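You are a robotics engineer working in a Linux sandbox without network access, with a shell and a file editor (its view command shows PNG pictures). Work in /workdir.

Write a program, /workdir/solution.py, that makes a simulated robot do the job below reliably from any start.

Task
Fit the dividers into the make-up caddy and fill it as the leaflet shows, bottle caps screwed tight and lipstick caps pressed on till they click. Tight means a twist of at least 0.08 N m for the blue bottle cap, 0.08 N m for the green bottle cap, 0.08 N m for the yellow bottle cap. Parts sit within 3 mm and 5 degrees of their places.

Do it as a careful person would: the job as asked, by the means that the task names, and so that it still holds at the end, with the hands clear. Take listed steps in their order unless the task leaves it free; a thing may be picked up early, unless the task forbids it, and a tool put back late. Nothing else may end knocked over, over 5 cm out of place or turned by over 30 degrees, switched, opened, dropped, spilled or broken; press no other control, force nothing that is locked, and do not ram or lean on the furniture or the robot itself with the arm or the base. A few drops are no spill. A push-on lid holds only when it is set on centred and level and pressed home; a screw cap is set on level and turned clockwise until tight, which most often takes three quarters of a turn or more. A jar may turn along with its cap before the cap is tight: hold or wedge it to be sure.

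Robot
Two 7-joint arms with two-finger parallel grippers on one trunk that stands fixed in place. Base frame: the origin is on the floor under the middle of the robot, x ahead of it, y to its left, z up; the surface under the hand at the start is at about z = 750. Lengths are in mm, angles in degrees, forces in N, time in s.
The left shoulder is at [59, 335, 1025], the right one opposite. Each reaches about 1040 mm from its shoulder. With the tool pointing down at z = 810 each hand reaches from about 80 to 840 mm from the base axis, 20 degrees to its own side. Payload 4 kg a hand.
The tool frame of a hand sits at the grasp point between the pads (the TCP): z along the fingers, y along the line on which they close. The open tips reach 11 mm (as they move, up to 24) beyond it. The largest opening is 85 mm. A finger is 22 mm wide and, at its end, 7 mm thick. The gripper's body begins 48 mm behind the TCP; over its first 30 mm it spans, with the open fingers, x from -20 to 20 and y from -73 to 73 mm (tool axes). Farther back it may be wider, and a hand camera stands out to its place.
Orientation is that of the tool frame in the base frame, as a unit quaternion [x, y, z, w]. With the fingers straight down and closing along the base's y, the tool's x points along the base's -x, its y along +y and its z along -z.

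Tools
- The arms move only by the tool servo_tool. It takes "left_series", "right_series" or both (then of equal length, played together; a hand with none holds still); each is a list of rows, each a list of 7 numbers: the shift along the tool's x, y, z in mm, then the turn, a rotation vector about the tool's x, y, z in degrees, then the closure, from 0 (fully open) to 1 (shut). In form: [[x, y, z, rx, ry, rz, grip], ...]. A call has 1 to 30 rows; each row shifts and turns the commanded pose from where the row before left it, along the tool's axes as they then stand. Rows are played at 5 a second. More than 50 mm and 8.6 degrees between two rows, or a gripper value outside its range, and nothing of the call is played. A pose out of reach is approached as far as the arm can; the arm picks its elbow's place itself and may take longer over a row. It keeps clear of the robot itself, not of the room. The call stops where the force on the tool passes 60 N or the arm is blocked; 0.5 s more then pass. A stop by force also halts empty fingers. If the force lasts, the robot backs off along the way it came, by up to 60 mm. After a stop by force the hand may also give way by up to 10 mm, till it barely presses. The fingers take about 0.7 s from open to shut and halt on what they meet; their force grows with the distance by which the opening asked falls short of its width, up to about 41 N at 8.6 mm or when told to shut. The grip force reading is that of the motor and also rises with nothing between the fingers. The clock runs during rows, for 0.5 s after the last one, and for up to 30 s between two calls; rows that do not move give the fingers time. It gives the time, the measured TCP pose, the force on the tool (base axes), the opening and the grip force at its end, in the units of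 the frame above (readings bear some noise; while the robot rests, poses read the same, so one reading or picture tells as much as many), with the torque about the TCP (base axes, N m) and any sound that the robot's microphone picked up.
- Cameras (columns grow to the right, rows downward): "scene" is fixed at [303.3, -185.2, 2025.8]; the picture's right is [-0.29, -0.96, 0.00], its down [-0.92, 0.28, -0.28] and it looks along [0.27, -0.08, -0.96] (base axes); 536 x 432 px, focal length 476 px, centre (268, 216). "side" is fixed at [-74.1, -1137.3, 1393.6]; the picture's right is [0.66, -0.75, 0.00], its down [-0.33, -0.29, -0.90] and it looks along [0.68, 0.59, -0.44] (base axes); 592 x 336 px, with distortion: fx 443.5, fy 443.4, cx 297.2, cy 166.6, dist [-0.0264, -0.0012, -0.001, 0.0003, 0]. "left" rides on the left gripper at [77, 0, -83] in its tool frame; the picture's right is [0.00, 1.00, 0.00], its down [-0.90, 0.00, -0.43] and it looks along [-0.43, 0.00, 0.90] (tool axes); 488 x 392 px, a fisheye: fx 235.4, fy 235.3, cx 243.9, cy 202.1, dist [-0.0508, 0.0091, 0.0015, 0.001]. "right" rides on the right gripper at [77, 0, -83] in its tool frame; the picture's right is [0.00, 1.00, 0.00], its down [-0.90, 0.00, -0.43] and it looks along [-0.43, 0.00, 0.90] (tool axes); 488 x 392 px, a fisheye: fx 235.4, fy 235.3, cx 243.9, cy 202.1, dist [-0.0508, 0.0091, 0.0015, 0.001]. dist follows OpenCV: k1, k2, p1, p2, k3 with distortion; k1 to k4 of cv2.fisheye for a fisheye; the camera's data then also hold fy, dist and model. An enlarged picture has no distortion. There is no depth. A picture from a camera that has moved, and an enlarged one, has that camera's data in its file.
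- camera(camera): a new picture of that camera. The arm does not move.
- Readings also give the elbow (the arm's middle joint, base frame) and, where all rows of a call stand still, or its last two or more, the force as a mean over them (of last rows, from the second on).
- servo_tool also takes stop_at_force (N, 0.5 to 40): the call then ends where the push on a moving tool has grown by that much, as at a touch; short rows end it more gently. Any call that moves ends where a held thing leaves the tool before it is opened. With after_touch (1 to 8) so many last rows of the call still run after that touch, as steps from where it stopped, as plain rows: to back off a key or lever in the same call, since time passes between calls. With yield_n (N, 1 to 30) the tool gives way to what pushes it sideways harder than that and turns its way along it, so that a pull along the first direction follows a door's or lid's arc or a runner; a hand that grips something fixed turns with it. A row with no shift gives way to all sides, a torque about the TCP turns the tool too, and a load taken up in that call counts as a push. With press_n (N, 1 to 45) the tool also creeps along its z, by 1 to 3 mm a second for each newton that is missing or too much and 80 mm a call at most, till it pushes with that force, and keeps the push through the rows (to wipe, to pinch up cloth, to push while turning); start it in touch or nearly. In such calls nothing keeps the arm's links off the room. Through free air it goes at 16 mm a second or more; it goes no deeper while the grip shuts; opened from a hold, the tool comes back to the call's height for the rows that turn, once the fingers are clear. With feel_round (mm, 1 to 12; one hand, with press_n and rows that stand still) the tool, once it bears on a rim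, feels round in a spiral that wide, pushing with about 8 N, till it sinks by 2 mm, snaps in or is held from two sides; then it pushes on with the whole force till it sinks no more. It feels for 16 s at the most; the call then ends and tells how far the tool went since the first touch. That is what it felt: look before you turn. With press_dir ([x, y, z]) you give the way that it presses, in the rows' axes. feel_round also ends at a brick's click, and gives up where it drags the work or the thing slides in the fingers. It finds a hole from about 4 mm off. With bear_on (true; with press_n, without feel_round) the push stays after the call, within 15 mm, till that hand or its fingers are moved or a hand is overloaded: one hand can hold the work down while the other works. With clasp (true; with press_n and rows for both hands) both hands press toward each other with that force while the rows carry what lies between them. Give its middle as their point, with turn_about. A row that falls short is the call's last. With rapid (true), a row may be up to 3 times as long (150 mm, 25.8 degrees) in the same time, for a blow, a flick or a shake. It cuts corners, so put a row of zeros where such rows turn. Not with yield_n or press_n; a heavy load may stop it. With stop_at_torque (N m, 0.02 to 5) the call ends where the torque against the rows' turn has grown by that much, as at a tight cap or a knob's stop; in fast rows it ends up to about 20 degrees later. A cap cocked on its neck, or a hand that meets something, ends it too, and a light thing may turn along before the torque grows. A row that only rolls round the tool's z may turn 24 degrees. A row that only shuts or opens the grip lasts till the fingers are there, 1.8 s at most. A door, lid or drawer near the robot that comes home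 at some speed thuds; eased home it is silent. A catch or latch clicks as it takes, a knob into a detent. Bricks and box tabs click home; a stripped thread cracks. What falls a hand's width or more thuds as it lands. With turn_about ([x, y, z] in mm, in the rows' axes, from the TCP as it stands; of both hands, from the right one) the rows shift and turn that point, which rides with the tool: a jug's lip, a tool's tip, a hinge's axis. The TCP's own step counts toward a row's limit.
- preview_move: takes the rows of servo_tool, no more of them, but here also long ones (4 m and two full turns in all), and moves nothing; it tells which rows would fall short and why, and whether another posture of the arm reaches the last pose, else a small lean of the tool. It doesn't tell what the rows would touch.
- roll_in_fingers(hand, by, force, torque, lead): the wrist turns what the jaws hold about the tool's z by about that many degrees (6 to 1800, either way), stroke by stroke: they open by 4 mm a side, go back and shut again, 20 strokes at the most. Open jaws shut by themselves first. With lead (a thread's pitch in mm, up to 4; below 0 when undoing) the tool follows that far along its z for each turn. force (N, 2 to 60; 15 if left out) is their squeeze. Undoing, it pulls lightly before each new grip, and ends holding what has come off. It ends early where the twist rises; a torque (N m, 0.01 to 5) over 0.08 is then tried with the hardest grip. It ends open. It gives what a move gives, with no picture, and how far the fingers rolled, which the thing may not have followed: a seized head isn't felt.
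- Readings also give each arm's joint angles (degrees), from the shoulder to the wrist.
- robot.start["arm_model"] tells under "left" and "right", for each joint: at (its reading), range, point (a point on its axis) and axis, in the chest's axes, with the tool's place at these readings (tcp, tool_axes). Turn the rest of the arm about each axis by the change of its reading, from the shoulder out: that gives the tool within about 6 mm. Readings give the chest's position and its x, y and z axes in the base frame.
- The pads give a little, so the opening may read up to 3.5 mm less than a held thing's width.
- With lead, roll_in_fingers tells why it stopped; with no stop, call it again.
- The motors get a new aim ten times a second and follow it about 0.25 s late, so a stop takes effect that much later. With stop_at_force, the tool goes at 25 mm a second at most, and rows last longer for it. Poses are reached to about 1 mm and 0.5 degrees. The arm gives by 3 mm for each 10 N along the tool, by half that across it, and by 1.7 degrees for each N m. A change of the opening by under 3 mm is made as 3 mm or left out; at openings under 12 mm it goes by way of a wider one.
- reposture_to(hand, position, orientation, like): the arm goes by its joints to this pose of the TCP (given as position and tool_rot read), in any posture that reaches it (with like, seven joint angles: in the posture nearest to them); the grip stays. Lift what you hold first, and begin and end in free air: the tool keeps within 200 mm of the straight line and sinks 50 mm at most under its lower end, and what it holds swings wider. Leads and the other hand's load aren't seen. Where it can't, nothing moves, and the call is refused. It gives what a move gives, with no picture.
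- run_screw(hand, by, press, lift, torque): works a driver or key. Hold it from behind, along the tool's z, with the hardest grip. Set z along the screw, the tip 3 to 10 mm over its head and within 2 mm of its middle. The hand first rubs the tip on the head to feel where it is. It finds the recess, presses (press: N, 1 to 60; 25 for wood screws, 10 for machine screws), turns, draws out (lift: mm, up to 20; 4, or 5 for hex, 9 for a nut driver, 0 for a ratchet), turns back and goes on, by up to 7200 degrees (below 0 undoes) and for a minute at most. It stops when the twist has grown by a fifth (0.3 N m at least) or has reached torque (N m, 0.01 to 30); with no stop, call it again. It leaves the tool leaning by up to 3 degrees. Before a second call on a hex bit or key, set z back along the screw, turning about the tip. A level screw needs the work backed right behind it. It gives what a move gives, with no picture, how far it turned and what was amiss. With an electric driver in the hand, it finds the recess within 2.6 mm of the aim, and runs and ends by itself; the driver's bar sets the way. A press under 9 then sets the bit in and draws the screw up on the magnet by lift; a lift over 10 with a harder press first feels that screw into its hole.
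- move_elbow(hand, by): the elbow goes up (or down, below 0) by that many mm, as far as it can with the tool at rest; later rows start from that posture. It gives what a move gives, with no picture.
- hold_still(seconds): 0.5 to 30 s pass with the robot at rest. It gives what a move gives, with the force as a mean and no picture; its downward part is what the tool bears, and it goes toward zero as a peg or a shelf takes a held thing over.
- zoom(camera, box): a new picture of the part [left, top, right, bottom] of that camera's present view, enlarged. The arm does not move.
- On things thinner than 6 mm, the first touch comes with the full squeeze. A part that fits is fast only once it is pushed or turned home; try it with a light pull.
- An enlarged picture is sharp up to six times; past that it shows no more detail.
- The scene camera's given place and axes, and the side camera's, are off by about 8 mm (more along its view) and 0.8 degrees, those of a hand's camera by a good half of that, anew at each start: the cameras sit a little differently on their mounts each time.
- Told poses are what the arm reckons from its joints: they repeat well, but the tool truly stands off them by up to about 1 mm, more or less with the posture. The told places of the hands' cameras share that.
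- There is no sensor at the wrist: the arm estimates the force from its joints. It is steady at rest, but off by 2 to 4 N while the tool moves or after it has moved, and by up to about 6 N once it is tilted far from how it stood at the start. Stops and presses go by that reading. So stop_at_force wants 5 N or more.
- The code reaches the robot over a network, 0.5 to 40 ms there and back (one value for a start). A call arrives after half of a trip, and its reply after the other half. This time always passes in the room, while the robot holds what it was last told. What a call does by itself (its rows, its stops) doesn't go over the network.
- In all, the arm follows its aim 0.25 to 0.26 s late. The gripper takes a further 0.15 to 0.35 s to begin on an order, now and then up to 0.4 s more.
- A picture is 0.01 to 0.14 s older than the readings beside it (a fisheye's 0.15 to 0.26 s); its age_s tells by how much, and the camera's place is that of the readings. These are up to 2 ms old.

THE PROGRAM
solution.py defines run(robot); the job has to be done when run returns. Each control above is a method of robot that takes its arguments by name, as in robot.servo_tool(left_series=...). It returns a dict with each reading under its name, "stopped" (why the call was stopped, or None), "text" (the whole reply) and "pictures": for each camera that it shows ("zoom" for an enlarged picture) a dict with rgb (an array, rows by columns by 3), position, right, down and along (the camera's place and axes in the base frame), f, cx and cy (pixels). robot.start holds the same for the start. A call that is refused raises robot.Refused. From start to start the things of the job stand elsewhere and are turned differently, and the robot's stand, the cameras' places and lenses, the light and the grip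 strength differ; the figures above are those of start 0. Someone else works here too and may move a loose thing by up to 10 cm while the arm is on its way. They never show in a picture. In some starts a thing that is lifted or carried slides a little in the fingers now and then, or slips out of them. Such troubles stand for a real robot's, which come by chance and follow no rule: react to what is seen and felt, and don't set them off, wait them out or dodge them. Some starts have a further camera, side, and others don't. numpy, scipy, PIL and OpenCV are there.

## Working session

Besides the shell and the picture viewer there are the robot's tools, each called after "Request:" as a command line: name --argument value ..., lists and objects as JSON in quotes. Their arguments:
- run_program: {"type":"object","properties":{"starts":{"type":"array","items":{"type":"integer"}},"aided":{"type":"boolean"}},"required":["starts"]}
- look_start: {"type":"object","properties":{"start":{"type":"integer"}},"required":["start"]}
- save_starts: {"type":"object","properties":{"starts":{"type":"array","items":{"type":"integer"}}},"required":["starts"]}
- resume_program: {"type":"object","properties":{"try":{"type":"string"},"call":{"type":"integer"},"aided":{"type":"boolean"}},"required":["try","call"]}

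Start 0 reads:
time: 0.0
left_position: [508.7, 190.4, 1048.8]
left_tool_rot: [0.001, 1.0, 0.0, 0.0]
left_ft_force: [0.0, 0.0, 0.0]
left_moment: [0.0, 0.0, 0.0]
left_grip_width: 85.1
left_grasp_force: 0.0
left_joint angles: [-10.7, 29.2, -46.9, 76.5, 21.0, 83.1, 145.1]
left_elbow: [256.9, 375.0, 1394.1]
right_position: [444.0, -313.8, 1090.0]
right_tool_rot: [0.001, 1.0, 0.001, 0.001]
right_ft_force: [0.0, 0.0, 0.0]
right_moment: [0.0, 0.0, 0.0]
right_grip_width: 85.1
right_grasp_force: 0.1
right_joint angles: [-49.4, 31.2, -86.0, 85.8, 31.1, 91.4, 144.9]
right_elbow: [189.9, -499.0, 1387.9]
chest position: [0.2, 0.0, 1024.6]
chest axes: [[1.0, -0.0002, 0.0], [0.0002, 1.0, 0.0], [0.0, 0.0, 1.0]]
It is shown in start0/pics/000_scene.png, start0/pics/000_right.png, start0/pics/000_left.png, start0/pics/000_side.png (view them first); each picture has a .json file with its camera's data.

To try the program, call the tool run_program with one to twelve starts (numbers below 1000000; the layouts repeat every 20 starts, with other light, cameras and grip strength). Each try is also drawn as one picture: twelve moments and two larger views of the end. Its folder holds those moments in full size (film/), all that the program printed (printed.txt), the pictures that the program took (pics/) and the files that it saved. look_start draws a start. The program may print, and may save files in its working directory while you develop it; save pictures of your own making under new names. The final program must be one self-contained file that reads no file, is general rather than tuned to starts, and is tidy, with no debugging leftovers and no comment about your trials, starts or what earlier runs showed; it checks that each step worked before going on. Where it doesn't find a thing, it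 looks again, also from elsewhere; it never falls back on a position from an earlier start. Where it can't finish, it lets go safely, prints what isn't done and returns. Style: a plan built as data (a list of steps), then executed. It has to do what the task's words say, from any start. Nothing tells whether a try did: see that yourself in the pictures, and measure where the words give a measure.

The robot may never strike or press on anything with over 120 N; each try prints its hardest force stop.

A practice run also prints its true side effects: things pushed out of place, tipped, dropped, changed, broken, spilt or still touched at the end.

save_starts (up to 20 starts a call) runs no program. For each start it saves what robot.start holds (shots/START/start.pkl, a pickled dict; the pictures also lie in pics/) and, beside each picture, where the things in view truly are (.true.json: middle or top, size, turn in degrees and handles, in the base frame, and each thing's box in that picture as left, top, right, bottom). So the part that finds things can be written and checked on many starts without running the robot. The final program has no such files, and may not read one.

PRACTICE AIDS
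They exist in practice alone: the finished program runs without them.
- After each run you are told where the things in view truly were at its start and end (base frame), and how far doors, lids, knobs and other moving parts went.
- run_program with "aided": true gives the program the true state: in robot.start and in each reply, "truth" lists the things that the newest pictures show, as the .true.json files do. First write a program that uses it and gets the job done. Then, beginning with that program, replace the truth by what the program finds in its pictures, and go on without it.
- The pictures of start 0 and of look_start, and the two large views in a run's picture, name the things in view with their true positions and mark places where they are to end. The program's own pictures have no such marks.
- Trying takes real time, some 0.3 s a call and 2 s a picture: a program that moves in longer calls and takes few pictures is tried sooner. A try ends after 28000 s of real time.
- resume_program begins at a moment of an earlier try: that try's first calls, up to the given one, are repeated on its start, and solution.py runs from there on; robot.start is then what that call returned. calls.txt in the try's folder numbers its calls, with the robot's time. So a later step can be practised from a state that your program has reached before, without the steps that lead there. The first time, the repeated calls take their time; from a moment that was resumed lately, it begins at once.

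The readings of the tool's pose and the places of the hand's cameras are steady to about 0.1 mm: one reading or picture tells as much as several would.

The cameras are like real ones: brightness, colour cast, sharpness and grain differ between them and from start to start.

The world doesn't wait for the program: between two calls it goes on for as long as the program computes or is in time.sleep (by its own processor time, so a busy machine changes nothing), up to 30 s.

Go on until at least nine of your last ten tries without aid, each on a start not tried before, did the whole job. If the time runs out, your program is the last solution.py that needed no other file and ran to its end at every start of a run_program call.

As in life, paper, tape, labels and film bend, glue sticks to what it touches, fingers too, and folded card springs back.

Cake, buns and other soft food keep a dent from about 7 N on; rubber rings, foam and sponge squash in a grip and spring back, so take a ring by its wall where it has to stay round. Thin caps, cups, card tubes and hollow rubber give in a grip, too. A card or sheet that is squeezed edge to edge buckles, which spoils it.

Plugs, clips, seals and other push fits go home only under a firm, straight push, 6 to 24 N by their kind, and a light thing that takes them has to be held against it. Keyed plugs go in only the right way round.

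```bash
cd /workdir; ls -laR . | head -50; nproc; free -g; python3 -V; pip list 2>/dev/null | head -50
```

```text
.:
total 16
drwxr-xr-x  4 agent agent 4096 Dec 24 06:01 .
drwxr-xr-x 22 root  root  4096 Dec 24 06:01 ..
drwxr-xr-x  2 agent agent 4096 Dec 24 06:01 pics
drwxr-xr-x  3 agent agent 4096 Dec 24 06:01 start0

./pics:
total 8
drwxr-xr-x 2 agent agent 4096 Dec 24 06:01 .
drwxr-xr-x 4 agent agent 4096 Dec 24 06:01 ..

./start0:
total 12
drwxr-xr-x 3 agent agent 4096 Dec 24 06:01 .
drwxr-xr-x 4 agent agent 4096 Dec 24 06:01 ..
drwxr-xr-x 2 agent agent 4096 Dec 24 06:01 pics

./start0/pics:
total 1176
drwxr-xr-x 2 agent agent   4096 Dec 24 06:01 .
drwxr-xr-x 3 agent agent   4096 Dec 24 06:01 ..
-rw-r--r-- 1 agent agent    266 Jan  1  1970 000_left.json
-rw-r--r-- 1 agent agent 299018 Jan  1  1970 000_left.png
-rw-r--r-- 1 agent agent    267 Jan  1  1970 000_right.json
-rw-r--r-- 1 agent agent 238382 Jan  1  1970 000_right.png
-rw-r--r-- 1 agent agent    195 Jan  1  1970 000_scene.json
-rw-r--r-- 1 agent agent 337865 Jan  1  1970 000_scene.png
-rw-r--r-- 1 agent agent    276 Jan  1  1970 000_side.json
-rw-r--r-- 1 agent agent 292372 Jan  1  1970 000_side.png
2
               total        used        free      shared  buff/cache   available
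Mem:               3           0           3           0           0           3
Swap:              0           0           0
Python 3.13.15
```

View /workdir/start0/pics/000_scene.png

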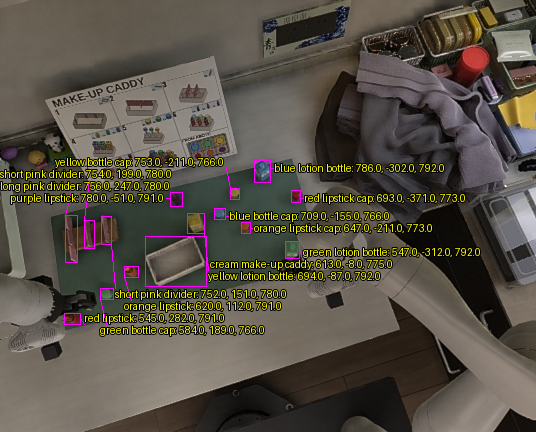

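View /workdir/start0/pics/000_right.png

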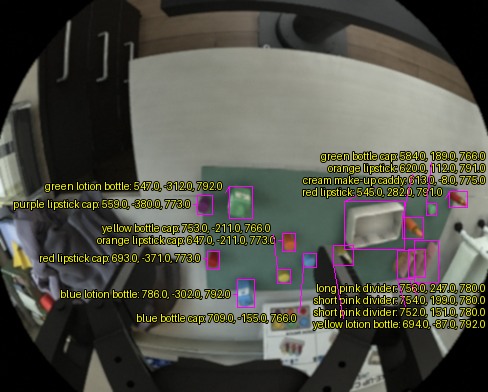

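View /workdir/start0/pics/000_left.png

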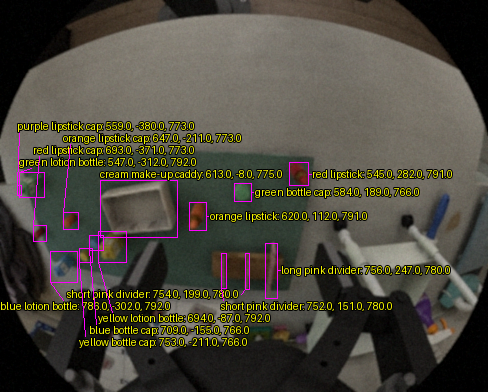

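View /workdir/start0/pics/000_side.png

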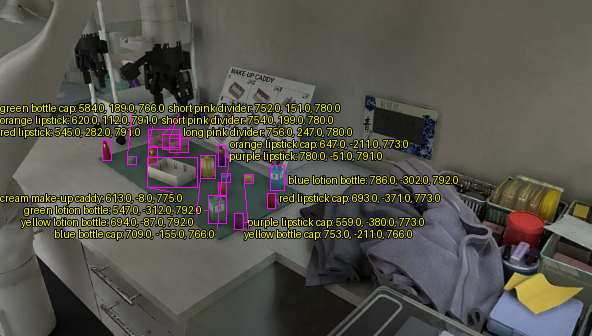

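Request:
save_starts --starts '[0,1,2,3,4,5,6,7,8,9,10,11,12,13,14,15,16,17,18,19]'

```text
shots/0: start.pkl, pics/000_scene.true.json, pics/000_right.true.json, pics/000_left.true.json, pics/000_side.true.json
shots/1: start.pkl, pics/000_scene.true.json, pics/000_right.true.json, pics/000_left.true.json, pics/000_side.true.json
shots/2: start.pkl, pics/000_scene.true.json, pics/000_right.true.json, pics/000_left.true.json, pics/000_side.true.json
shots/3: start.pkl, pics/000_scene.true.json, pics/000_right.true.json, pics/000_left.true.json, pics/000_side.true.json
shots/4: start.pkl, pics/000_scene.true.json, pics/000_right.true.json, pics/000_left.true.json, pics/000_side.true.json
shots/5: start.pkl, pics/000_scene.true.json, pics/000_right.true.json, pics/000_left.true.json, pics/000_side.true.json
shots/6: start.pkl, pics/000_scene.true.json, pics/000_right.true.json, pics/000_left.true.json, pics/000_side.true.json
shots/7: start.pkl, pics/000_scene.true.json, pics/000_right.true.json, pics/000_left.true.json, pics/000_side.true.json
shots/8: start.pkl, pics/000_scene.true.json, pics/000_right.true.json, pics/000_left.true.json, pics/000_side.true.json
shots/9: start.pkl, pics/000_scene.true.json, pics/000_right.true.json, pics/000_left.true.json, pics/000_side.true.json
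shots/10: start.pkl, pics/000_scene.true.json, pics/000_right.true.json, pics/000_left.true.json, pics/000_side.true.json
shots/11: start.pkl, pics/000_scene.true.json, pics/000_right.true.json, pics/000_left.true.json, pics/000_side.true.json
shots/12: start.pkl, pics/000_scene.true.json, pics/000_right.true.json, pics/000_left.true.json, pics/000_side.true.json
shots/13: start.pkl, pics/000_scene.true.json, pics/000_right.true.json, pics/000_left.true.json, pics/000_side.true.json
shots/14: start.pkl, pics/000_scene.true.json, pics/000_right.true.json, pics/000_left.true.json, pics/000_side.true.json
shots/15: start.pkl, pics/000_scene.true.json, pics/000_right.true.json, pics/000_left.true.json, pics/000_side.true.json
shots/16: start.pkl, pics/000_scene.true.json, pics/000_right.true.json, pics/000_left.true.json, pics/000_side.true.json
shots/17: start.pkl, pics/000_scene.true.json, pics/000_right.true.json, pics/000_left.true.json, pics/000_side.true.json
shots/18: start.pkl, pics/000_scene.true.json, pics/000_right.true.json, pics/000_left.true.json, pics/000_side.true.json
shots/19: start.pkl, pics/000_scene.true.json, pics/000_right.true.json, pics/000_left.true.json, pics/000_side.true.json
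```

```bash
cd /workdir; cat start0/pics/*.json; python3 -c "
import numpy, scipy, PIL, cv2; print(numpy.__version__, scipy.__version__, PIL.__version__, cv2.__version__)"; python3 -c "import matplotlib; print(matplotlib.__version__)"; python3 -c "import torch"; python3 -c "import sklearn"; python3 -c "import mujoco"; which gcc g++
```

```text
{"position": [433.0, 190.9, 1131.8], "right": [0.0, 1.0, -0.0014], "down": [0.9028, 0.0006, 0.4302], "along": [0.4302, -0.0013, -0.9028], "f": 235.4, "cx": 243.9, "cy": 202.1, "fy": 235.3, "dist": [-0.0508, 0.0091, 0.0015, 0.001], "model": "fisheye", "age_s": 0.227}{"position": [366.9, -313.8, 1173.6], "right": [0.0002, 1.0, 0.0002], "down": [0.902, -0.0003, 0.4316], "along": [0.4316, 0.0001, -0.902], "f": 235.4, "cx": 243.9, "cy": 202.1, "fy": 235.3, "dist": [-0.0508, 0.0091, 0.0015, 0.001], "model": "fisheye", "age_s": 0.168}{"position": [303.3, -185.2, 2025.8], "right": [-0.2925, -0.9563, 0.0], "down": [-0.918, 0.2808, -0.2801], "along": [0.2679, -0.0819, -0.96], "f": 475.7, "cx": 268.0, "cy": 216.0, "age_s": 0.095}{"position": [-74.1, -1137.3, 1393.6], "right": [0.6586, -0.7525, 0.0], "down": [-0.3279, -0.287, -0.9001], "along": [0.6773, 0.5928, -0.4357], "f": 443.5, "cx": 297.2, "cy": 166.6, "fy": 443.4, "dist": [-0.0264, -0.0012, -0.001, 0.0003, 0], "model": "radial", "age_s": 0.116}2.3.5 1.16.1 12.3.0 4.12.0Traceback (most recent call last):
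  File "<string>", line 1, in <module>
    import matplotlib; print(matplotlib.__version__)
    ^^^^^^^^^^^^^^^^^
ModuleNotFoundError: No module named 'matplotlib'
Traceback (most recent call last):
  File "<string>", line 1, in <module>
    import torch
ModuleNotFoundError: No module named 'torch'
Traceback (most recent call last):
  File "<string>", line 1, in <module>
    import sklearn
ModuleNotFoundError: No module named 'sklearn'
which: no gcc in (/usr/local/sbin:/usr/local/bin:/usr/sbin:/usr/bin:/sbin:/bin)
which: no g++ in (/usr/local/sbin:/usr/local/bin:/usr/sbin:/usr/bin:/sbin:/bin)
```

```bash
cd /workdir; ls shots/0 shots/0/pics; cat shots/0/pics/000_scene.true.json; echo; python3 -c "
import pickle
s=pickle.load(open('shots/0/start.pkl','rb'))
for k,v in s.items():
    if k=='pictures':
        for c,p in v.items(): print(c,{a:(b if a!='rgb' else b.shape) for a,b in p.items()})
    else: print(k,repr(v))
"
```

```text
shots/0:
pics
start.pkl

shots/0/pics:
000_left.json
000_left.png
000_left.true.json
000_right.json
000_right.png
000_right.true.json
000_scene.json
000_scene.png
000_scene.true.json
000_side.json
000_side.png
000_side.true.json
{"time_s": 0.0, "things": [{"name": "cream make-up caddy", "centre": [613.0, -8.0, 775.0], "size": [138.0, 84.0, 38.0], "yaw": 97.0, "tilt": 0, "foot_top_z": [756.0, 794.0], "box": [145, 236, 206, 286]}, {"name": "long pink divider", "centre": [756.0, 247.0, 780.0], "size": [4.0, 127.0, 36.0], "yaw": -93.0, "tilt": 0, "foot_top_z": [762.0, 798.0], "box": [65, 215, 77, 262]}, {"name": "short pink divider", "centre": [754.0, 199.0, 780.0], "size": [4.0, 73.0, 36.0], "yaw": -93.0, "tilt": 0, "foot_top_z": [762.0, 798.0], "box": [84, 220, 94, 248]}, {"name": "short pink divider", "centre": [752.0, 151.0, 780.0], "size": [4.0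, 73.0, 36.0], "yaw": -93.0, "tilt": 0, "foot_top_z": [762.0, 798.0], "box": [101, 216, 111, 244]}, {"name": "red lipstick", "centre": [545.0, 282.0, 791.0], "size": [23.0, 23.0, 71.0], "yaw": -18.0, "tilt": 0, "foot_top_z": [756.0, 827.0], "box": [64, 313, 80, 324]}, {"name": "orange lipstick", "centre": [620.0, 112.0, 791.0], "size": [23.0, 23.0, 71.0], "yaw": -112.0, "tilt": 0, "foot_top_z": [756.0, 827.0], "box": [124, 266, 138, 277]}, {"name": "purple lipstick", "centre": [780.0, -51.0, 791.0], "size": [23.0, 23.0, 71.0], "yaw": -65.0, "tilt": 0, "foot_top_z": [756.0, 827.0], "box": [170, 192, 182, 206]}, {"name": "blue lotion bottle", "centre": [786.0, -302.0, 792.0], "size": [33.0, 33.0, 73.0], "yaw": 108.0, "tilt": 0, "foot_top_z": [756.0, 829.0], "box": [254, 160, 270, 182]}, {"name": "green lotion bottle", "centre": [547.0, -312.0, 792.0], "size": [33.0, 33.0, 73.0], "yaw": -108.0, "tilt": 0, "foot_top_z": [756.0, 829.0], "box": [285, 241, 299, 258]}, {"name": "yellow lotion bottle", "centre": [694.0, -87.0, 792.0], "size": [33.0, 33.0, 73.0], "yaw": -90.0, "tilt": 0, "foot_top_z": [756.0, 829.0], "box": [187, 213, 204, 233]}, {"name": "red lipstick cap", "centre": [693.0, -371.0, 773.0], "size": [23.0, 23.0, 35.0], "yaw": 135.0, "tilt": 0, "foot_top_z": [756.0, 791.0], "box": [291, 190, 300, 202]}, {"name": "orange lipstick cap", "centre": [647.0, -211.0, 773.0], "size": [23.0, 23.0, 35.0], "yaw": -115.0, "tilt": 0, "foot_top_z": [756.0, 791.0], "box": [241, 222, 250, 233]}, {"name": "purple lipstick cap", "centre": [559.0, -380.0, 773.0], "size": [23.0, 23.0, 35.0], "yaw": 82.0, "tilt": 0, "foot_top_z": [756.0, 791.0]}, {"name": "blue bottle cap", "centre": [709.0, -155.0, 766.0], "size": [26.0, 26.0, 20.0], "yaw": -21.0, "tilt": 0, "foot_top_z": [756.0, 776.0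], "box": [214, 208, 225, 219]}, {"name": "green bottle cap", "centre": [584.0, 189.0, 766.0], "size": [26.0, 26.0, 20.0], "yaw": -168.0, "tilt": 0, "foot_top_z": [756.0, 776.0], "box": [100, 288, 113, 299]}, {"name": "yellow bottle cap", "centre": [753.0, -211.0, 766.0], "size": [26.0, 26.0, 20.0], "yaw": 115.0, "tilt": 0, "foot_top_z": [756.0, 776.0], "box": [230, 188, 239, 199]}]}
stopped None
text 'time: 0.0\nleft_position: [508.7, 190.4, 1048.8]\nleft_tool_rot: [0.001, 1.0, 0.0, 0.0]\nleft_ft_force: [0.0, 0.0, 0.0]\nleft_moment: [0.0, 0.0, 0.0]\nleft_grip_width: 85.1\nleft_grasp_force: 0.0\nleft_joint angles: [-10.7, 29.2, -46.9, 76.5, 21.0, 83.1, 145.1]\nleft_elbow: [256.9, 375.0, 1394.1]\nright_position: [444.0, -313.8, 1090.0]\nright_tool_rot: [0.001, 1.0, 0.001, 0.001]\nright_ft_force: [0.0, 0.0, 0.0]\nright_moment: [0.0, 0.0, 0.0]\nright_grip_width: 85.1\nright_grasp_force: 0.1\nright_joint angles: [-49.4, 31.2, -86.0, 85.8, 31.1, 91.4, 144.9]\nright_elbow: [189.9, -499.0, 1387.9]\nchest position: [0.2, 0.0, 1024.6]\nchest axes: [[1.0, -0.0002, 0.0], [0.0002, 1.0, 0.0], [0.0, 0.0, 1.0]]'
time 0.0
left_position [508.7, 190.4, 1048.8]
left_tool_rot [0.001, 1.0, 0.0, 0.0]
left_ft_force [0.0, 0.0, 0.0]
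left_moment [0.0, 0.0, 0.0]
left_grip_width 85.1
left_grasp_force 0.0
left_joint angles [-10.7, 29.2, -46.9, 76.5, 21.0, 83.1, 145.1]
left_elbow [256.9, 375.0, 1394.1]
right_position [444.0, -313.8, 1090.0]
right_tool_rot [0.001, 1.0, 0.001, 0.001]
right_ft_force [0.0, 0.0, 0.0]
right_moment [0.0, 0.0, 0.0]
right_grip_width 85.1
right_grasp_force 0.1
right_joint angles [-49.4, 31.2, -86.0, 85.8, 31.1, 91.4, 144.9]
right_elbow [189.9, -499.0, 1387.9]
chest position [0.2, 0.0, 1024.6]
chest axes [[1.0, -0.0002, 0.0], [0.0002, 1.0, 0.0], [0.0, 0.0, 1.0]]
scene {'position': array([ 303.3, -185.2, 2025.8]), 'right': array([-0.2925, -0.9563,  0.    ]), 'down': array([-0.918 ,  0.2808, -0.2801]), 'along': array([ 0.2679, -0.0819, -0.96  ]), 'f': 475.7, 'cx': 268.0, 'cy': 216.0, 'age_s': 0.095, 'rgb': (432, 536, 3)}
right {'position': array([ 366.9, -313.8, 1173.6]), 'right': array([2.e-04, 1.e+00, 2.e-04]), 'down': array([ 9.020e-01, -3.000e-04,  4.316e-01]), 'along': array([ 4.316e-01,  1.000e-04, -9.020e-01]), 'f': 235.4, 'cx': 243.9, 'cy': 202.1, 'fy': 235.3, 'dist': array([-0.0508,  0.0091,  0.0015,  0.001 ]), 'model': 'fisheye', 'age_s': 0.168, 'rgb': (392, 488, 3)}
left {'position': array([ 433. ,  190.9, 1131.8]), 'right': array([ 0.    ,  1.    , -0.0014]), 'down': array([9.028e-01, 6.000e-04, 4.302e-01]), 'along': array([ 0.4302, -0.0013, -0.9028]), 'f': 235.4, 'cx': 243.9, 'cy': 202.1, 'fy': 235.3, 'dist': array([-0.0508,  0.0091,  0.0015,  0.001 ]), 'model': 'fisheye', 'age_s': 0.227, 'rgb': (392, 488, 3)}
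side {'position': array([  -74.1, -1137.3,  1393.6]), 'right': array([ 0.6586, -0.7525,  0.    ]), 'down': array([-0.3279, -0.287 , -0.9001]), 'along': array([ 0.6773,  0.5928, -0.4357]), 'f': 443.5, 'cx': 297.2, 'cy': 166.6, 'fy': 443.4, 'dist': array([-0.0264, -0.0012, -0.001 ,  0.0003,  0.    ]), 'model': 'radial', 'age_s': 0.116, 'rgb': (336, 592, 3)}
arm_model {'left': {'at': [-10.7, 29.24, -46.91, 76.54, 21.05, 83.05, 145.09], 'range': [[-175.0, 175.0], [-126.0, 126.0], [-175.0, 175.0], [2.0, 145.0], [-175.0, 175.0], [-117.0, 117.0], [-175.0, 175.0]], 'point': [[60.0, 330.0, -128.4], [59.0, 335.3, 0.0], [158.8, 360.6, 183.6], [256.6, 374.7, 369.4], [422.9, 251.0, 346.4], [509.0, 190.6, 333.5], [508.8, 190.5, 166.1]], 'axis': [[0.0, 0.0, -1.0], [-0.1857, 0.9826, 0.0], [0.48, 0.0907, 0.8726], [0.4993, 0.7896, -0.3567], [0.8133, -0.5691, -0.1214], [0.5733, 0.8193, -0.0003], [-0.0005, 0.0, -1.0]], 'slides': [False, False, False, False, False, False, False], 'tcp': [508.7, 190.5, 24.0], 'tool_axes': [[-1.0, 0.0013, 0.0005], [0.0013, 1.0, 0.0], [-0.0005, 0.0, -1.0]]}, 'right': {'at': [-49.43, 31.23, -86.01, 85.79, 31.14, 91.44, 144.94], 'range': [[-175.0, 175.0], [-126.0, 126.0], [-175.0, 175.0], [2.0, 145.0], [-175.0, 175.0], [-117.0, 117.0], [-175.0, 175.0]], 'point': [[60.0, -330.0, -128.4], [55.9, -333.5, 0.0], [122.0, -420.5, 179.9], [189.8, -498.9, 363.1], [357.3, -375.1, 372.0], [444.0, -314.3, 374.8], [444.1, -313.9, 207.3]], 'axis': [[0.0, 0.0, 1.0], [0.7596, 0.6504, 0.0], [-0.3372, 0.3939, -0.8551], [-0.5019, 0.6932, 0.5173], [-0.8191, -0.573, -0.0268], [-0.5732, 0.8194, 0.0004], [-0.0011, -0.0012, 1.0]], 'slides': [False, False, False, False, False, False, False], 'tcp': [444.2, -313.7, 65.3], 'tool_axes': [[-1.0, 0.0015, -0.0011], [0.0015, 1.0, 0.0012], [0.0011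, 0.0012, -1.0]]}}
```

Request:
look_start --start 1

```text
time: 0.0
left_position: [423.2, 179.6, 1087.0]
left_tool_rot: [0.001, 1.0, 0.0, 0.0]
left_ft_force: [0.0, 0.0, 0.0]
left_moment: [0.0, 0.0, 0.0]
left_grip_width: 85.2
left_grasp_force: 0.0
left_joint angles: [2.3, 12.9, -25.7, 85.7, 5.6, 82.7, 151.9]
left_elbow: [151.0, 331.9, 1436.1]
right_position: [519.9, -156.6, 1013.4]
right_tool_rot: [0.001, 1.0, 0.002, -0.001]
right_ft_force: [0.0, 0.0, 0.0]
right_moment: [0.0, 0.0, 0.0]
right_grip_width: 85.2
right_grasp_force: 0.0
right_joint angles: [-3.4, 32.0, -40.9, 77.1, 20.5, 78.3, 142.7]
right_elbow: [279.1, -349.7, 1384.1]
chest position: [-0.0, 0.1, 1024.8]
chest axes: [[1.0, -0.0002, 0.0], [0.0002, 1.0, 0.0], [0.0, 0.0, 1.0]]
pictures: runs/002_start1/pics/000_scene.png, runs/002_start1/pics/000_right.png, runs/002_start1/pics/000_left.png, runs/002_start1/pics/000_side.png
```

```bash
cd /workdir; mkdir -p v; python3 -c "
from PIL import Image
import glob
for c in ['scene','left','right','side']:
    ims=[Image.open(f'shots/{i}/pics/000_{c}.png') for i in range(20)]
    print([im.size for im in ims])
ims=[Image.open(f'shots/{i}/pics/000_scene.png') for i in range(20)]
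for k in range(0,20,6):
    W=Image.new('RGB',(600*3,480*2))
    for j,im in enumerate(ims[k:k+6]): W.paste(im,((j%3)*600,(j//3)*480))
    W.save(f'v/scene{k}.png')
"
python3 -c "
import json,pickle
for i in range(20):
    T={}
    for c in ['scene','left','right','side']:
        for t in json.load(open(f'/workdir/shots/{i}/pics/000_{c}.true.json'))['things']:
            T[(t['name'],tuple(t['centre']))]=t
    s=pickle.load(open(f'/workdir/shots/{i}/start.pkl','rb'))
    print('==',i,s['left_position'],s['right_position'],s['chest position'],s['pictures']['scene']['position'],s['pictures']['left']['f'],s['pictures']['left']['rgb'].shape)
    if i<4:
      for k,t in T.items(): print('   ',t['name'],t['centre'],t['size'],t['yaw'],t['foot_top_z'])
    else:
      print('   ','; '.join(f\"{t['name']} {t['centre']} {t['size']} {t['yaw']}\" for t in T.values() if 'caddy' in t['name'] or 'long' in t['name']), len(T))
"
```

```text
[(536, 432), (536, 432), (536, 432), (536, 432), (536, 432), (536, 432), (536, 432), (536, 432), (536, 432), (536, 432), (536, 432), (536, 432), (536, 432), (536, 432), (536, 432), (536, 432), (536, 432), (536, 432), (536, 432), (536, 432)]
[(488, 392), (488, 392), (488, 392), (488, 392), (488, 392), (488, 392), (488, 392), (488, 392), (488, 392), (488, 392), (488, 392), (488, 392), (488, 392), (488, 392), (488, 392), (488, 392), (488, 392), (488, 392), (488, 392), (488, 392)]
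[(488, 392), (488, 392), (488, 392), (488, 392), (488, 392), (488, 392), (488, 392), (488, 392), (488, 392), (488, 392), (488, 392), (488, 392), (488, 392), (488, 392), (488, 392), (488, 392), (488, 392), (488, 392), (488, 392), (488, 392)]
[(592, 336), (592, 336), (592, 336), (592, 336), (592, 336), (592, 336), (592, 336), (592, 336), (592, 336), (592, 336), (592, 336), (592, 336), (592, 336), (592, 336), (592, 336), (592, 336), (592, 336), (592, 336), (592, 336), (592, 336)]
== 0 [508.7, 190.4, 1048.8] [444.0, -313.8, 1090.0] [0.2, 0.0, 1024.6] [ 303.3 -185.2 2025.8] 235.4 (392, 488, 3)
    cream make-up caddy [613.0, -8.0, 775.0] [138.0, 84.0, 38.0] 97.0 [756.0, 794.0]
    long pink divider [756.0, 247.0, 780.0] [4.0, 127.0, 36.0] -93.0 [762.0, 798.0]
    short pink divider [754.0, 199.0, 780.0] [4.0, 73.0, 36.0] -93.0 [762.0, 798.0]
    short pink divider [752.0, 151.0, 780.0] [4.0, 73.0, 36.0] -93.0 [762.0, 798.0]
    red lipstick [545.0, 282.0, 791.0] [23.0, 23.0, 71.0] -18.0 [756.0, 827.0]
    orange lipstick [620.0, 112.0, 791.0] [23.0, 23.0, 71.0] -112.0 [756.0, 827.0]
    purple lipstick [780.0, -51.0, 791.0] [23.0, 23.0, 71.0] -65.0 [756.0, 827.0]
    blue lotion bottle [786.0, -302.0, 792.0] [33.0, 33.0, 73.0] 108.0 [756.0, 829.0]
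    green lotion bottle [547.0, -312.0, 792.0] [33.0, 33.0, 73.0] -108.0 [756.0, 829.0]
    yellow lotion bottle [694.0, -87.0, 792.0] [33.0, 33.0, 73.0] -90.0 [756.0, 829.0]
    red lipstick cap [693.0, -371.0, 773.0] [23.0, 23.0, 35.0] 135.0 [756.0, 791.0]
    orange lipstick cap [647.0, -211.0, 773.0] [23.0, 23.0, 35.0] -115.0 [756.0, 791.0]
    purple lipstick cap [559.0, -380.0, 773.0] [23.0, 23.0, 35.0] 82.0 [756.0, 791.0]
    blue bottle cap [709.0, -155.0, 766.0] [26.0, 26.0, 20.0] -21.0 [756.0, 776.0]
    green bottle cap [584.0, 189.0, 766.0] [26.0, 26.0, 20.0] -168.0 [756.0, 776.0]
    yellow bottle cap [753.0, -211.0, 766.0] [26.0, 26.0, 20.0] 115.0 [756.0, 776.0]
== 1 [423.2, 179.6, 1087.0] [519.9, -156.6, 1013.4] [-0.0, 0.1, 1024.8] [ 315.3  -13.5 1998. ] 235.4 (392, 488, 3)
    cream make-up caddy [598.0, 24.0, 775.0] [138.0, 84.0, 38.0] -89.0 [756.0, 794.0]
    long pink divider [689.0, 318.0, 780.0] [4.0, 127.0, 36.0] -89.0 [762.0, 798.0]
    short pink divider [690.0, 270.0, 780.0] [4.0, 73.0, 36.0] -89.0 [762.0, 798.0]
    short pink divider [690.0, 222.0, 780.0] [4.0, 73.0, 36.0] -89.0 [762.0, 798.0]
    red lipstick [576.0, 224.0, 791.0] [23.0, 23.0, 71.0] -169.0 [756.0, 827.0]
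    orange lipstick [750.0, 357.0, 791.0] [23.0, 23.0, 71.0] -142.0 [756.0, 827.0]
    purple lipstick [751.0, 128.0, 791.0] [23.0, 23.0, 71.0] 20.0 [756.0, 827.0]
    blue lotion bottle [759.0, -125.0, 792.0] [33.0, 33.0, 73.0] -16.0 [756.0, 829.0]
    green lotion bottle [503.0, -114.0, 792.0] [33.0, 33.0, 73.0] -119.0 [756.0, 829.0]
    yellow lotion bottle [549.0, -228.0, 792.0] [33.0, 33.0, 73.0] -123.0 [756.0, 829.0]
    red lipstick cap [661.0, -184.0, 773.0] [23.0, 23.0, 35.0] -22.0 [756.0, 791.0]
    orange lipstick cap [762.0, -183.0, 773.0] [23.0, 23.0, 35.0] 29.0 [756.0, 791.0]
    purple lipstick cap [672.0, 37.0, 773.0] [23.0, 23.0, 35.0] 1.0 [756.0, 791.0]
    blue bottle cap [508.0, -25.0, 766.0] [26.0, 26.0, 20.0] 76.0 [756.0, 776.0]
    green bottle cap [497.0, 33.0, 766.0] [26.0, 26.0, 20.0] 44.0 [756.0, 776.0]
    yellow bottle cap [691.0, 122.0, 766.0] [26.0, 26.0, 20.0] -76.0 [756.0, 776.0]
== 2 [477.7, 258.4, 1007.6] [489.1, -236.0, 1035.0] [0.0, 0.2, 1024.9] [ 623.4 -161.9 2041.5] 235.4 (392, 488, 3)
    cream make-up caddy [551.0, 0.0, 775.0] [138.0, 84.0, 38.0] 133.0 [756.0, 794.0]
    long pink divider [693.0, 282.0, 780.0] [4.0, 127.0, 36.0] -87.0 [762.0, 798.0]
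    short pink divider [695.0, 234.0, 780.0] [4.0, 73.0, 36.0] -87.0 [762.0, 798.0]
    short pink divider [698.0, 186.0, 780.0] [4.0, 73.0, 36.0] -87.0 [762.0, 798.0]
    red lipstick [577.0, 156.0, 791.0] [23.0, 23.0, 71.0] 76.0 [756.0, 827.0]
    orange lipstick [626.0, 207.0, 791.0] [23.0, 23.0, 71.0] -155.0 [756.0, 827.0]
    purple lipstick [524.0, 303.0, 791.0] [23.0, 23.0, 71.0] -10.0 [756.0, 827.0]
    blue lotion bottle [666.0, -139.0, 792.0] [33.0, 33.0, 73.0] 37.0 [756.0, 829.0]
    green lotion bottle [771.0, -167.0, 792.0] [33.0, 33.0, 73.0] 152.0 [756.0, 829.0]
    yellow lotion bottle [772.0, 143.0, 792.0] [33.0, 33.0, 73.0] -134.0 [756.0, 829.0]
    red lipstick cap [798.0, -338.0, 773.0] [23.0, 23.0, 35.0] -176.0 [756.0, 791.0]
    orange lipstick cap [700.0, -197.0, 773.0] [23.0, 23.0, 35.0] 36.0 [756.0, 791.0]
    purple lipstick cap [727.0, -271.0, 773.0] [23.0, 23.0, 35.0] 9.0 [756.0, 791.0]
    blue bottle cap [514.0, -281.0, 766.0] [26.0, 26.0, 20.0] 130.0 [756.0, 776.0]
    green bottle cap [523.0, -163.0, 766.0] [26.0, 26.0, 20.0] -106.0 [756.0, 776.0]
    yellow bottle cap [510.0, -213.0, 766.0] [26.0, 26.0, 20.0] 163.0 [756.0, 776.0]
== 3 [491.9, 230.8, 1053.2] [420.2, -187.5, 1092.0] [-0.0, -0.0, 1024.7] [ 432.7 -187.8 2026.3] 235.4 (392, 488, 3)
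    cream make-up caddy [606.0, -26.0, 775.0] [138.0, 84.0, 38.0] -87.0 [756.0, 794.0]
    long pink divider [688.0, 271.0, 780.0] [4.0, 127.0, 36.0] -87.0 [762.0, 798.0]
    short pink divider [690.0, 223.0, 780.0] [4.0, 73.0, 36.0] -87.0 [762.0, 798.0]
    short pink divider [692.0, 175.0, 780.0] [4.0, 73.0, 36.0] -87.0 [762.0, 798.0]
    red lipstick [613.0, 88.0, 791.0] [23.0, 23.0, 71.0] 90.0 [756.0, 827.0]
    orange lipstick [761.0, 173.0, 791.0] [23.0, 23.0, 71.0] -129.0 [756.0, 827.0]
    purple lipstick [512.0, 160.0, 791.0] [23.0, 23.0, 71.0] -177.0 [756.0, 827.0]
    blue lotion bottle [693.0, 7.0, 792.0] [33.0, 33.0, 73.0] 40.0 [756.0, 829.0]
    green lotion bottle [751.0, -4.0, 792.0] [33.0, 33.0, 73.0] -179.0 [756.0, 829.0]
    yellow lotion bottle [509.0, -126.0, 792.0] [33.0, 33.0, 73.0] -89.0 [756.0, 829.0]
    red lipstick cap [508.0, -57.0, 773.0] [23.0, 23.0, 35.0] 111.0 [756.0, 791.0]
    orange lipstick cap [719.0, -332.0, 773.0] [23.0, 23.0, 35.0] -152.0 [756.0, 791.0]
    purple lipstick cap [634.0, -199.0, 773.0] [23.0, 23.0, 35.0] 174.0 [756.0, 791.0]
    blue bottle cap [558.0, -185.0, 766.0] [26.0, 26.0, 20.0] -66.0 [756.0, 776.0]
    green bottle cap [568.0, 81.0, 766.0] [26.0, 26.0, 20.0] -109.0 [756.0, 776.0]
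    yellow bottle cap [487.0, -14.0, 766.0] [26.0, 26.0, 20.0] -103.0 [756.0, 776.0]
== 4 [432.9, 155.2, 1050.9] [441.0, -317.4, 1062.1] [0.0, -0.0, 1025.0] [ 281.9 -189.7 1957.8] 235.4 (392, 488, 3)
    cream make-up caddy [644.0, -97.0, 775.0] [138.0, 84.0, 38.0] 12.0; long pink divider [714.0, 240.0, 780.0] [4.0, 127.0, 36.0] -90.0 16
== 5 [434.5, 150.2, 1072.4] [502.5, -206.3, 1027.3] [-0.0, -0.0, 1024.9] [ 619.9 -353.2 2057.1] 235.4 (392, 488, 3)
    cream make-up caddy [635.0, -91.0, 775.0] [138.0, 84.0, 38.0] 99.0; long pink divider [699.0, 153.0, 780.0] [4.0, 127.0, 36.0] -89.0 16
== 6 [428.8, 164.8, 1060.1] [431.7, -157.7, 1062.7] [0.1, 0.1, 1024.8] [ 481.3 -347.8 2033.5] 235.4 (392, 488, 3)
    cream make-up caddy [666.0, -17.0, 775.0] [138.0, 84.0, 38.0] -10.0; long pink divider [713.0, 382.0, 780.0] [4.0, 127.0, 36.0] -92.0 16
== 7 [437.4, 141.2, 1081.2] [487.6, -239.2, 1045.4] [-0.1, -0.1, 1024.7] [ 297.2   -5.  1951.7] 235.4 (392, 488, 3)
    cream make-up caddy [613.0, 119.0, 775.0] [138.0, 84.0, 38.0] -80.0; long pink divider [758.0, 319.0, 780.0] [4.0, 127.0, 36.0] -90.0 16
== 8 [520.0, 156.5, 1024.8] [444.8, -312.2, 1050.6] [0.0, -0.1, 1024.9] [ 213.8 -277.7 1974.2] 235.4 (392, 488, 3)
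    cream make-up caddy [566.0, -127.0, 775.0] [138.0, 84.0, 38.0] 106.0; long pink divider [739.0, 242.0, 780.0] [4.0, 127.0, 36.0] -87.0 16
== 9 [415.0, 198.2, 1095.0] [437.6, -141.8, 1055.2] [-0.2, 0.1, 1024.9] [ 321.  -292.8 1990.6] 235.4 (392, 488, 3)
    cream make-up caddy [646.0, 1.0, 775.0] [138.0, 84.0, 38.0] 71.0; long pink divider [695.0, 350.0, 780.0] [4.0, 127.0, 36.0] -87.0 16
== 10 [520.8, 155.7, 1033.0] [419.1, -189.6, 1076.2] [-0.0, -0.1, 1024.9] [ 190.9 -593.3 2292.5] 235.4 (392, 488, 3)
    cream make-up caddy [509.0, 46.0, 775.0] [138.0, 84.0, 38.0] 176.0; long pink divider [669.0, 363.0, 780.0] [4.0, 127.0, 36.0] -90.0 16
== 11 [501.6, 210.6, 1052.3] [421.1, -186.4, 1067.1] [-0.1, -0.0, 1024.7] [ 287.3    2.2 2027.3] 235.4 (392, 488, 3)
    cream make-up caddy [528.0, -87.0, 775.0] [138.0, 84.0, 38.0] 178.0; long pink divider [670.0, 271.0, 780.0] [4.0, 127.0, 36.0] -88.0 16
== 12 [520.0, 286.0, 1006.6] [444.1, -118.4, 1057.9] [0.1, -0.2, 1024.6] [ 566.   -85.9 2035.9] 235.4 (392, 488, 3)
    cream make-up caddy [546.0, 19.0, 775.0] [138.0, 84.0, 38.0] -165.0; long pink divider [719.0, 310.0, 780.0] [4.0, 127.0, 36.0] -88.0 16
== 13 [530.7, 304.4, 1002.3] [428.8, -165.7, 1094.2] [0.1, -0.0, 1024.8] [ 303.8  -30.8 1971.1] 235.4 (392, 488, 3)
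    cream make-up caddy [642.0, 18.0, 775.0] [138.0, 84.0, 38.0] -13.0; long pink divider [686.0, 242.0, 780.0] [4.0, 127.0, 36.0] -87.0 16
== 14 [432.2, 156.2, 1072.6] [484.7, -245.1, 1046.5] [-0.2, -0.1, 1024.7] [ 349.1   72.1 1992.8] 235.4 (392, 488, 3)
    cream make-up caddy [639.0, 119.0, 775.0] [138.0, 84.0, 38.0] 93.0; long pink divider [689.0, 333.0, 780.0] [4.0, 127.0, 36.0] -86.0 16
== 15 [497.4, 219.3, 1061.6] [436.6, -144.1, 1105.3] [-0.1, 0.1, 1024.9] [ 439.6 -393.2 2066.7] 235.4 (392, 488, 3)
    cream make-up caddy [532.0, -14.0, 775.0] [138.0, 84.0, 38.0] -43.0; long pink divider [707.0, 205.0, 780.0] [4.0, 127.0, 36.0] -90.0 16
== 16 [501.1, 210.7, 1023.6] [499.6, -212.5, 1025.7] [-0.0, -0.0, 1024.8] [ 343.3   27.1 2018.3] 235.4 (392, 488, 3)
    cream make-up caddy [613.0, 58.0, 775.0] [138.0, 84.0, 38.0] -88.0; long pink divider [699.0, 354.0, 780.0] [4.0, 127.0, 36.0] -88.0 16
== 17 [444.0, 119.9, 1066.2] [488.5, -360.0, 1055.3] [-0.1, 0.0, 1025.0] [ 413.5 -204.3 2042.3] 235.4 (392, 488, 3)
    cream make-up caddy [508.0, -91.0, 775.0] [138.0, 84.0, 38.0] 43.0; long pink divider [722.0, 241.0, 780.0] [4.0, 127.0, 36.0] -91.0 16
== 18 [401.0, 224.5, 1091.7] [417.2, -193.1, 1086.2] [0.1, -0.2, 1024.7] [ 503.4 -411.5 2061.5] 235.4 (392, 488, 3)
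    cream make-up caddy [668.0, -2.0, 775.0] [138.0, 84.0, 38.0] 88.0; long pink divider [701.0, 279.0, 780.0] [4.0, 127.0, 36.0] -89.0 16
== 19 [502.4, 207.9, 1044.8] [489.3, -235.7, 1019.7] [0.1, -0.1, 1024.7] [ 130.4 -568.6 2313.3] 235.4 (392, 488, 3)
    cream make-up caddy [727.0, -47.0, 775.0] [138.0, 84.0, 38.0] 22.0; long pink divider [762.0, 249.0, 780.0] [4.0, 127.0, 36.0] -91.0 16
```

View /workdir/v/scene0.png

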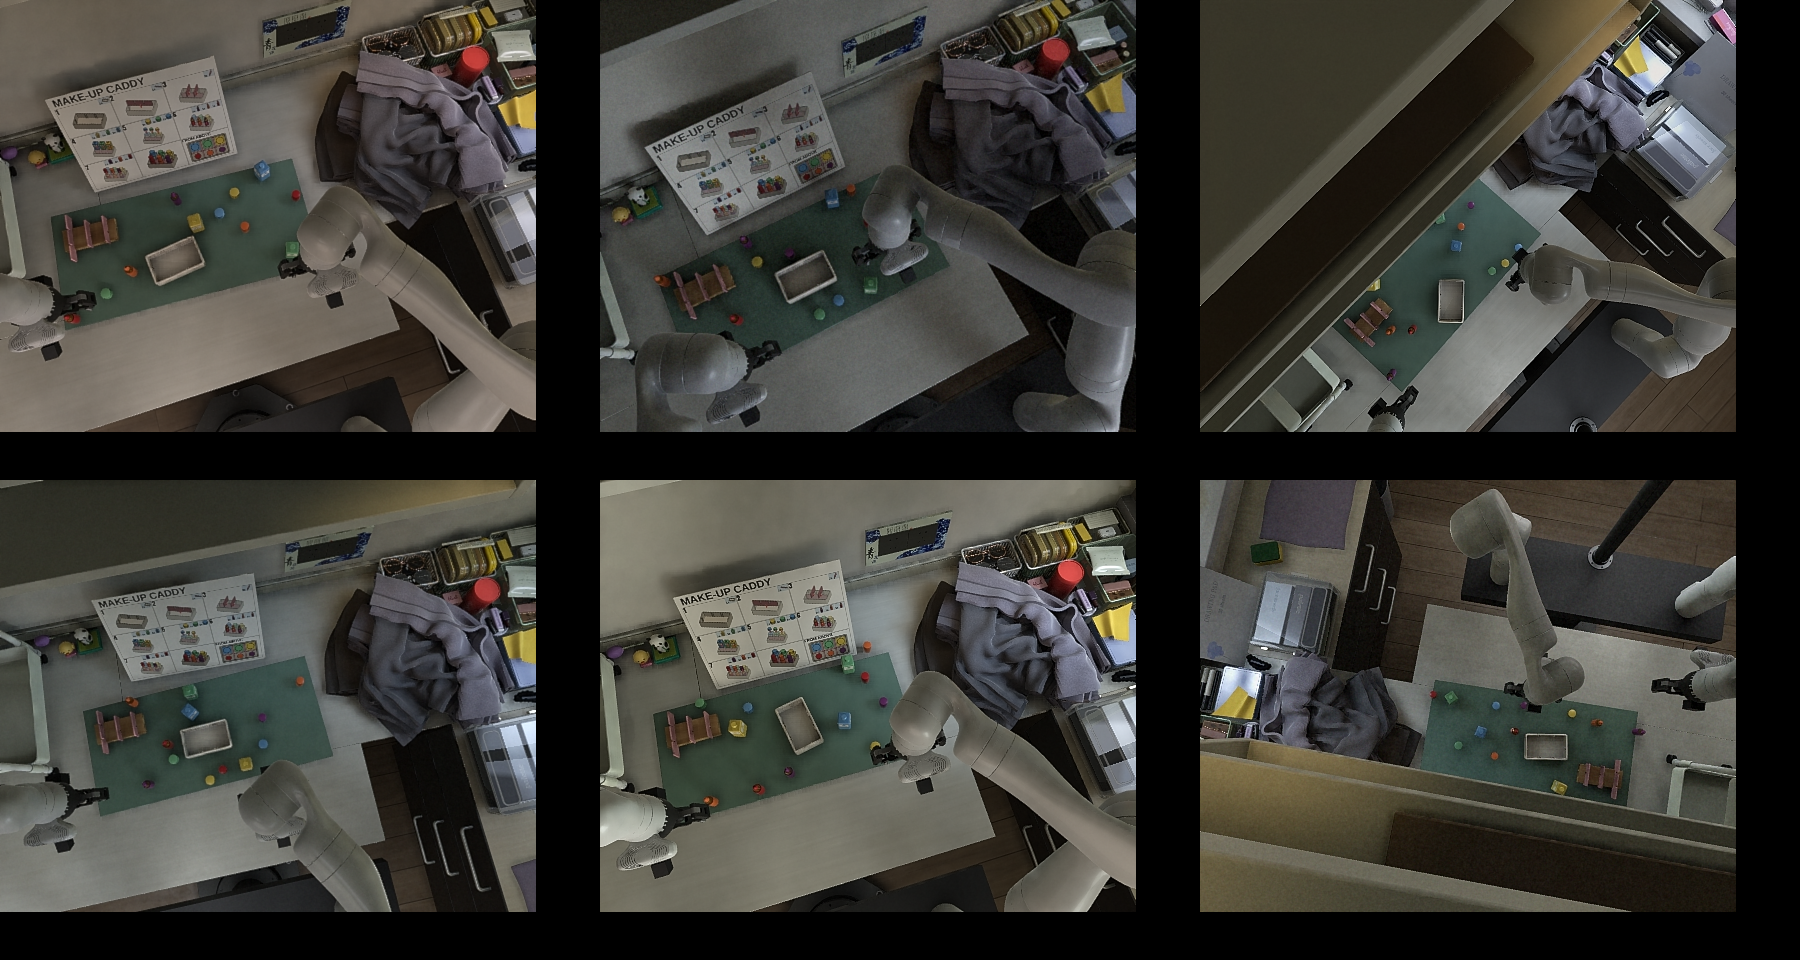

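```bash
cd /workdir; cat > solution.py <<'E'
import numpy as np
def run(robot):
    r=robot.zoom(camera='scene',box=[40,50,240,200])
    print(r['text'])
    print({k:v for k,v in r['pictures']['zoom'].items() if k!='rgb'}, r['pictures']['zoom']['rgb'].shape)
    r=robot.zoom(camera='scene',box=[170,120,250,180])
    r=robot.zoom(camera='scene',box=[50,195,130,270])
    r=robot.zoom(camera='scene',box=[135,220,215,290])
    r=robot.zoom(camera='side',box=[220,55,330,130])
    r=robot.zoom(camera='side',box=[95,120,205,200])
    r=robot.zoom(camera='side',box=[190,140,300,230])
    r=robot.zoom(camera='left',box=[90,170,200,260])
    print({k:v for k,v in r['pictures']['zoom'].items() if k!='rgb'}, r['pictures']['zoom']['rgb'].shape)
    r=robot.zoom(camera='left',box=[190,230,300,310])
    print(r['text'])
E
```

```text
(no output)
```

Request:
run_program --starts '[0]' --aided true

```text
start 0: the program ran to its end; ended at 0 s after 9 calls; force stops 0; side effects: none; picture: runs/003_start0/film.png
truly, at the start (base frame, mm): cream make-up caddy middle [613.0, -8.0, 775.0], turned 97.0 degrees; long pink divider middle [756.0, 247.0, 780.0], turned -93.0 degrees; short pink divider middle [754.0, 199.0, 780.0], turned -93.0 degrees; short pink divider middle [752.0, 151.0, 780.0], turned -93.0 degrees; red lipstick middle [545.0, 282.0, 791.0], turned -18.0 degrees; orange lipstick middle [620.0, 112.0, 791.0], turned -112.0 degrees; purple lipstick middle [780.0, -51.0, 791.0], turned -65.0 degrees; blue lotion bottle middle [786.0, -302.0, 792.0], turned 108.0 degrees; green lotion bottle middle [547.0, -312.0, 792.0], turned -108.0 degrees; yellow lotion bottle middle [694.0, -87.0, 792.0], turned -90.0 degrees; red lipstick cap middle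 [693.0, -371.0, 773.0], turned 135.0 degrees; orange lipstick cap middle [647.0, -211.0, 773.0], turned -115.0 degrees; purple lipstick cap middle [559.0, -380.0, 773.0], turned 82.0 degrees; blue bottle cap middle [709.0, -155.0, 766.0], turned -21.0 degrees; green bottle cap middle [584.0, 189.0, 766.0], turned -168.0 degrees; yellow bottle cap middle [753.0, -211.0, 766.0], turned 115.0 degrees
truly, at the end (base frame, mm): cream make-up caddy middle [613.0, -8.0, 775.0], turned 97.0 degrees; long pink divider middle [756.0, 247.0, 780.0], turned -93.0 degrees; short pink divider middle [754.0, 199.0, 780.0], turned -93.0 degrees; short pink divider middle [752.0, 151.0, 780.0], turned -93.0 degrees; red lipstick middle [545.0, 282.0, 791.0], turned -18.0 degrees; orange lipstick middle [620.0, 112.0, 791.0], turned -112.0 degrees; purple lipstick middle [780.0, -51.0, 791.0], turned -65.0 degrees; blue lotion bottle middle [786.0, -302.0, 792.0], turned 108.0 degrees; green lotion bottle middle [547.0, -312.0, 792.0], turned -108.0 degrees; yellow lotion bottle middle [694.0, -87.0, 792.0], turned -90.0 degrees; red lipstick cap middle [693.0, -371.0, 773.0], turned 135.0 degrees; orange lipstick cap middle [647.0, -211.0, 773.0], turned -115.0 degrees; purple lipstick cap middle [559.0, -380.0, 773.0], turned 82.0 degrees; blue bottle cap middle [709.0, -155.0, 766.0], turned -21.0 degrees; green bottle cap middle [584.0, 189.0, 766.0], turned -168.0 degrees; yellow bottle cap middle [753.0, -211.0, 766.0], turned 115.0 degrees
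2.68 times; it has an f, cx and cy of its own
{'position': array([ 303.3, -185.2, 2025.8]), 'right': array([-0.2925, -0.9563,  0.    ]), 'down': array([-0.918 ,  0.2808, -0.2801]), 'along': array([ 0.2679, -0.0819, -0.96  ]), 'f': 1275.0, 'cx': 611.0, 'cy': 459.9, 'age_s': 0.098} (432, 536, 3)
{'position': array([ 433. ,  191. , 1131.8]), 'right': array([-4.0e-04,  1.0e+00, -1.3e-03]), 'down': array([9.028e-01, 9.000e-04, 4.302e-01]), 'along': array([ 0.4302, -0.001 , -0.9028]), 'f': 781.7, 'cx': 635.6, 'cy': 189.1, 'age_s': 0.222} (488, 488, 3)
3.97 times; it has an f, cx and cy of its own
```

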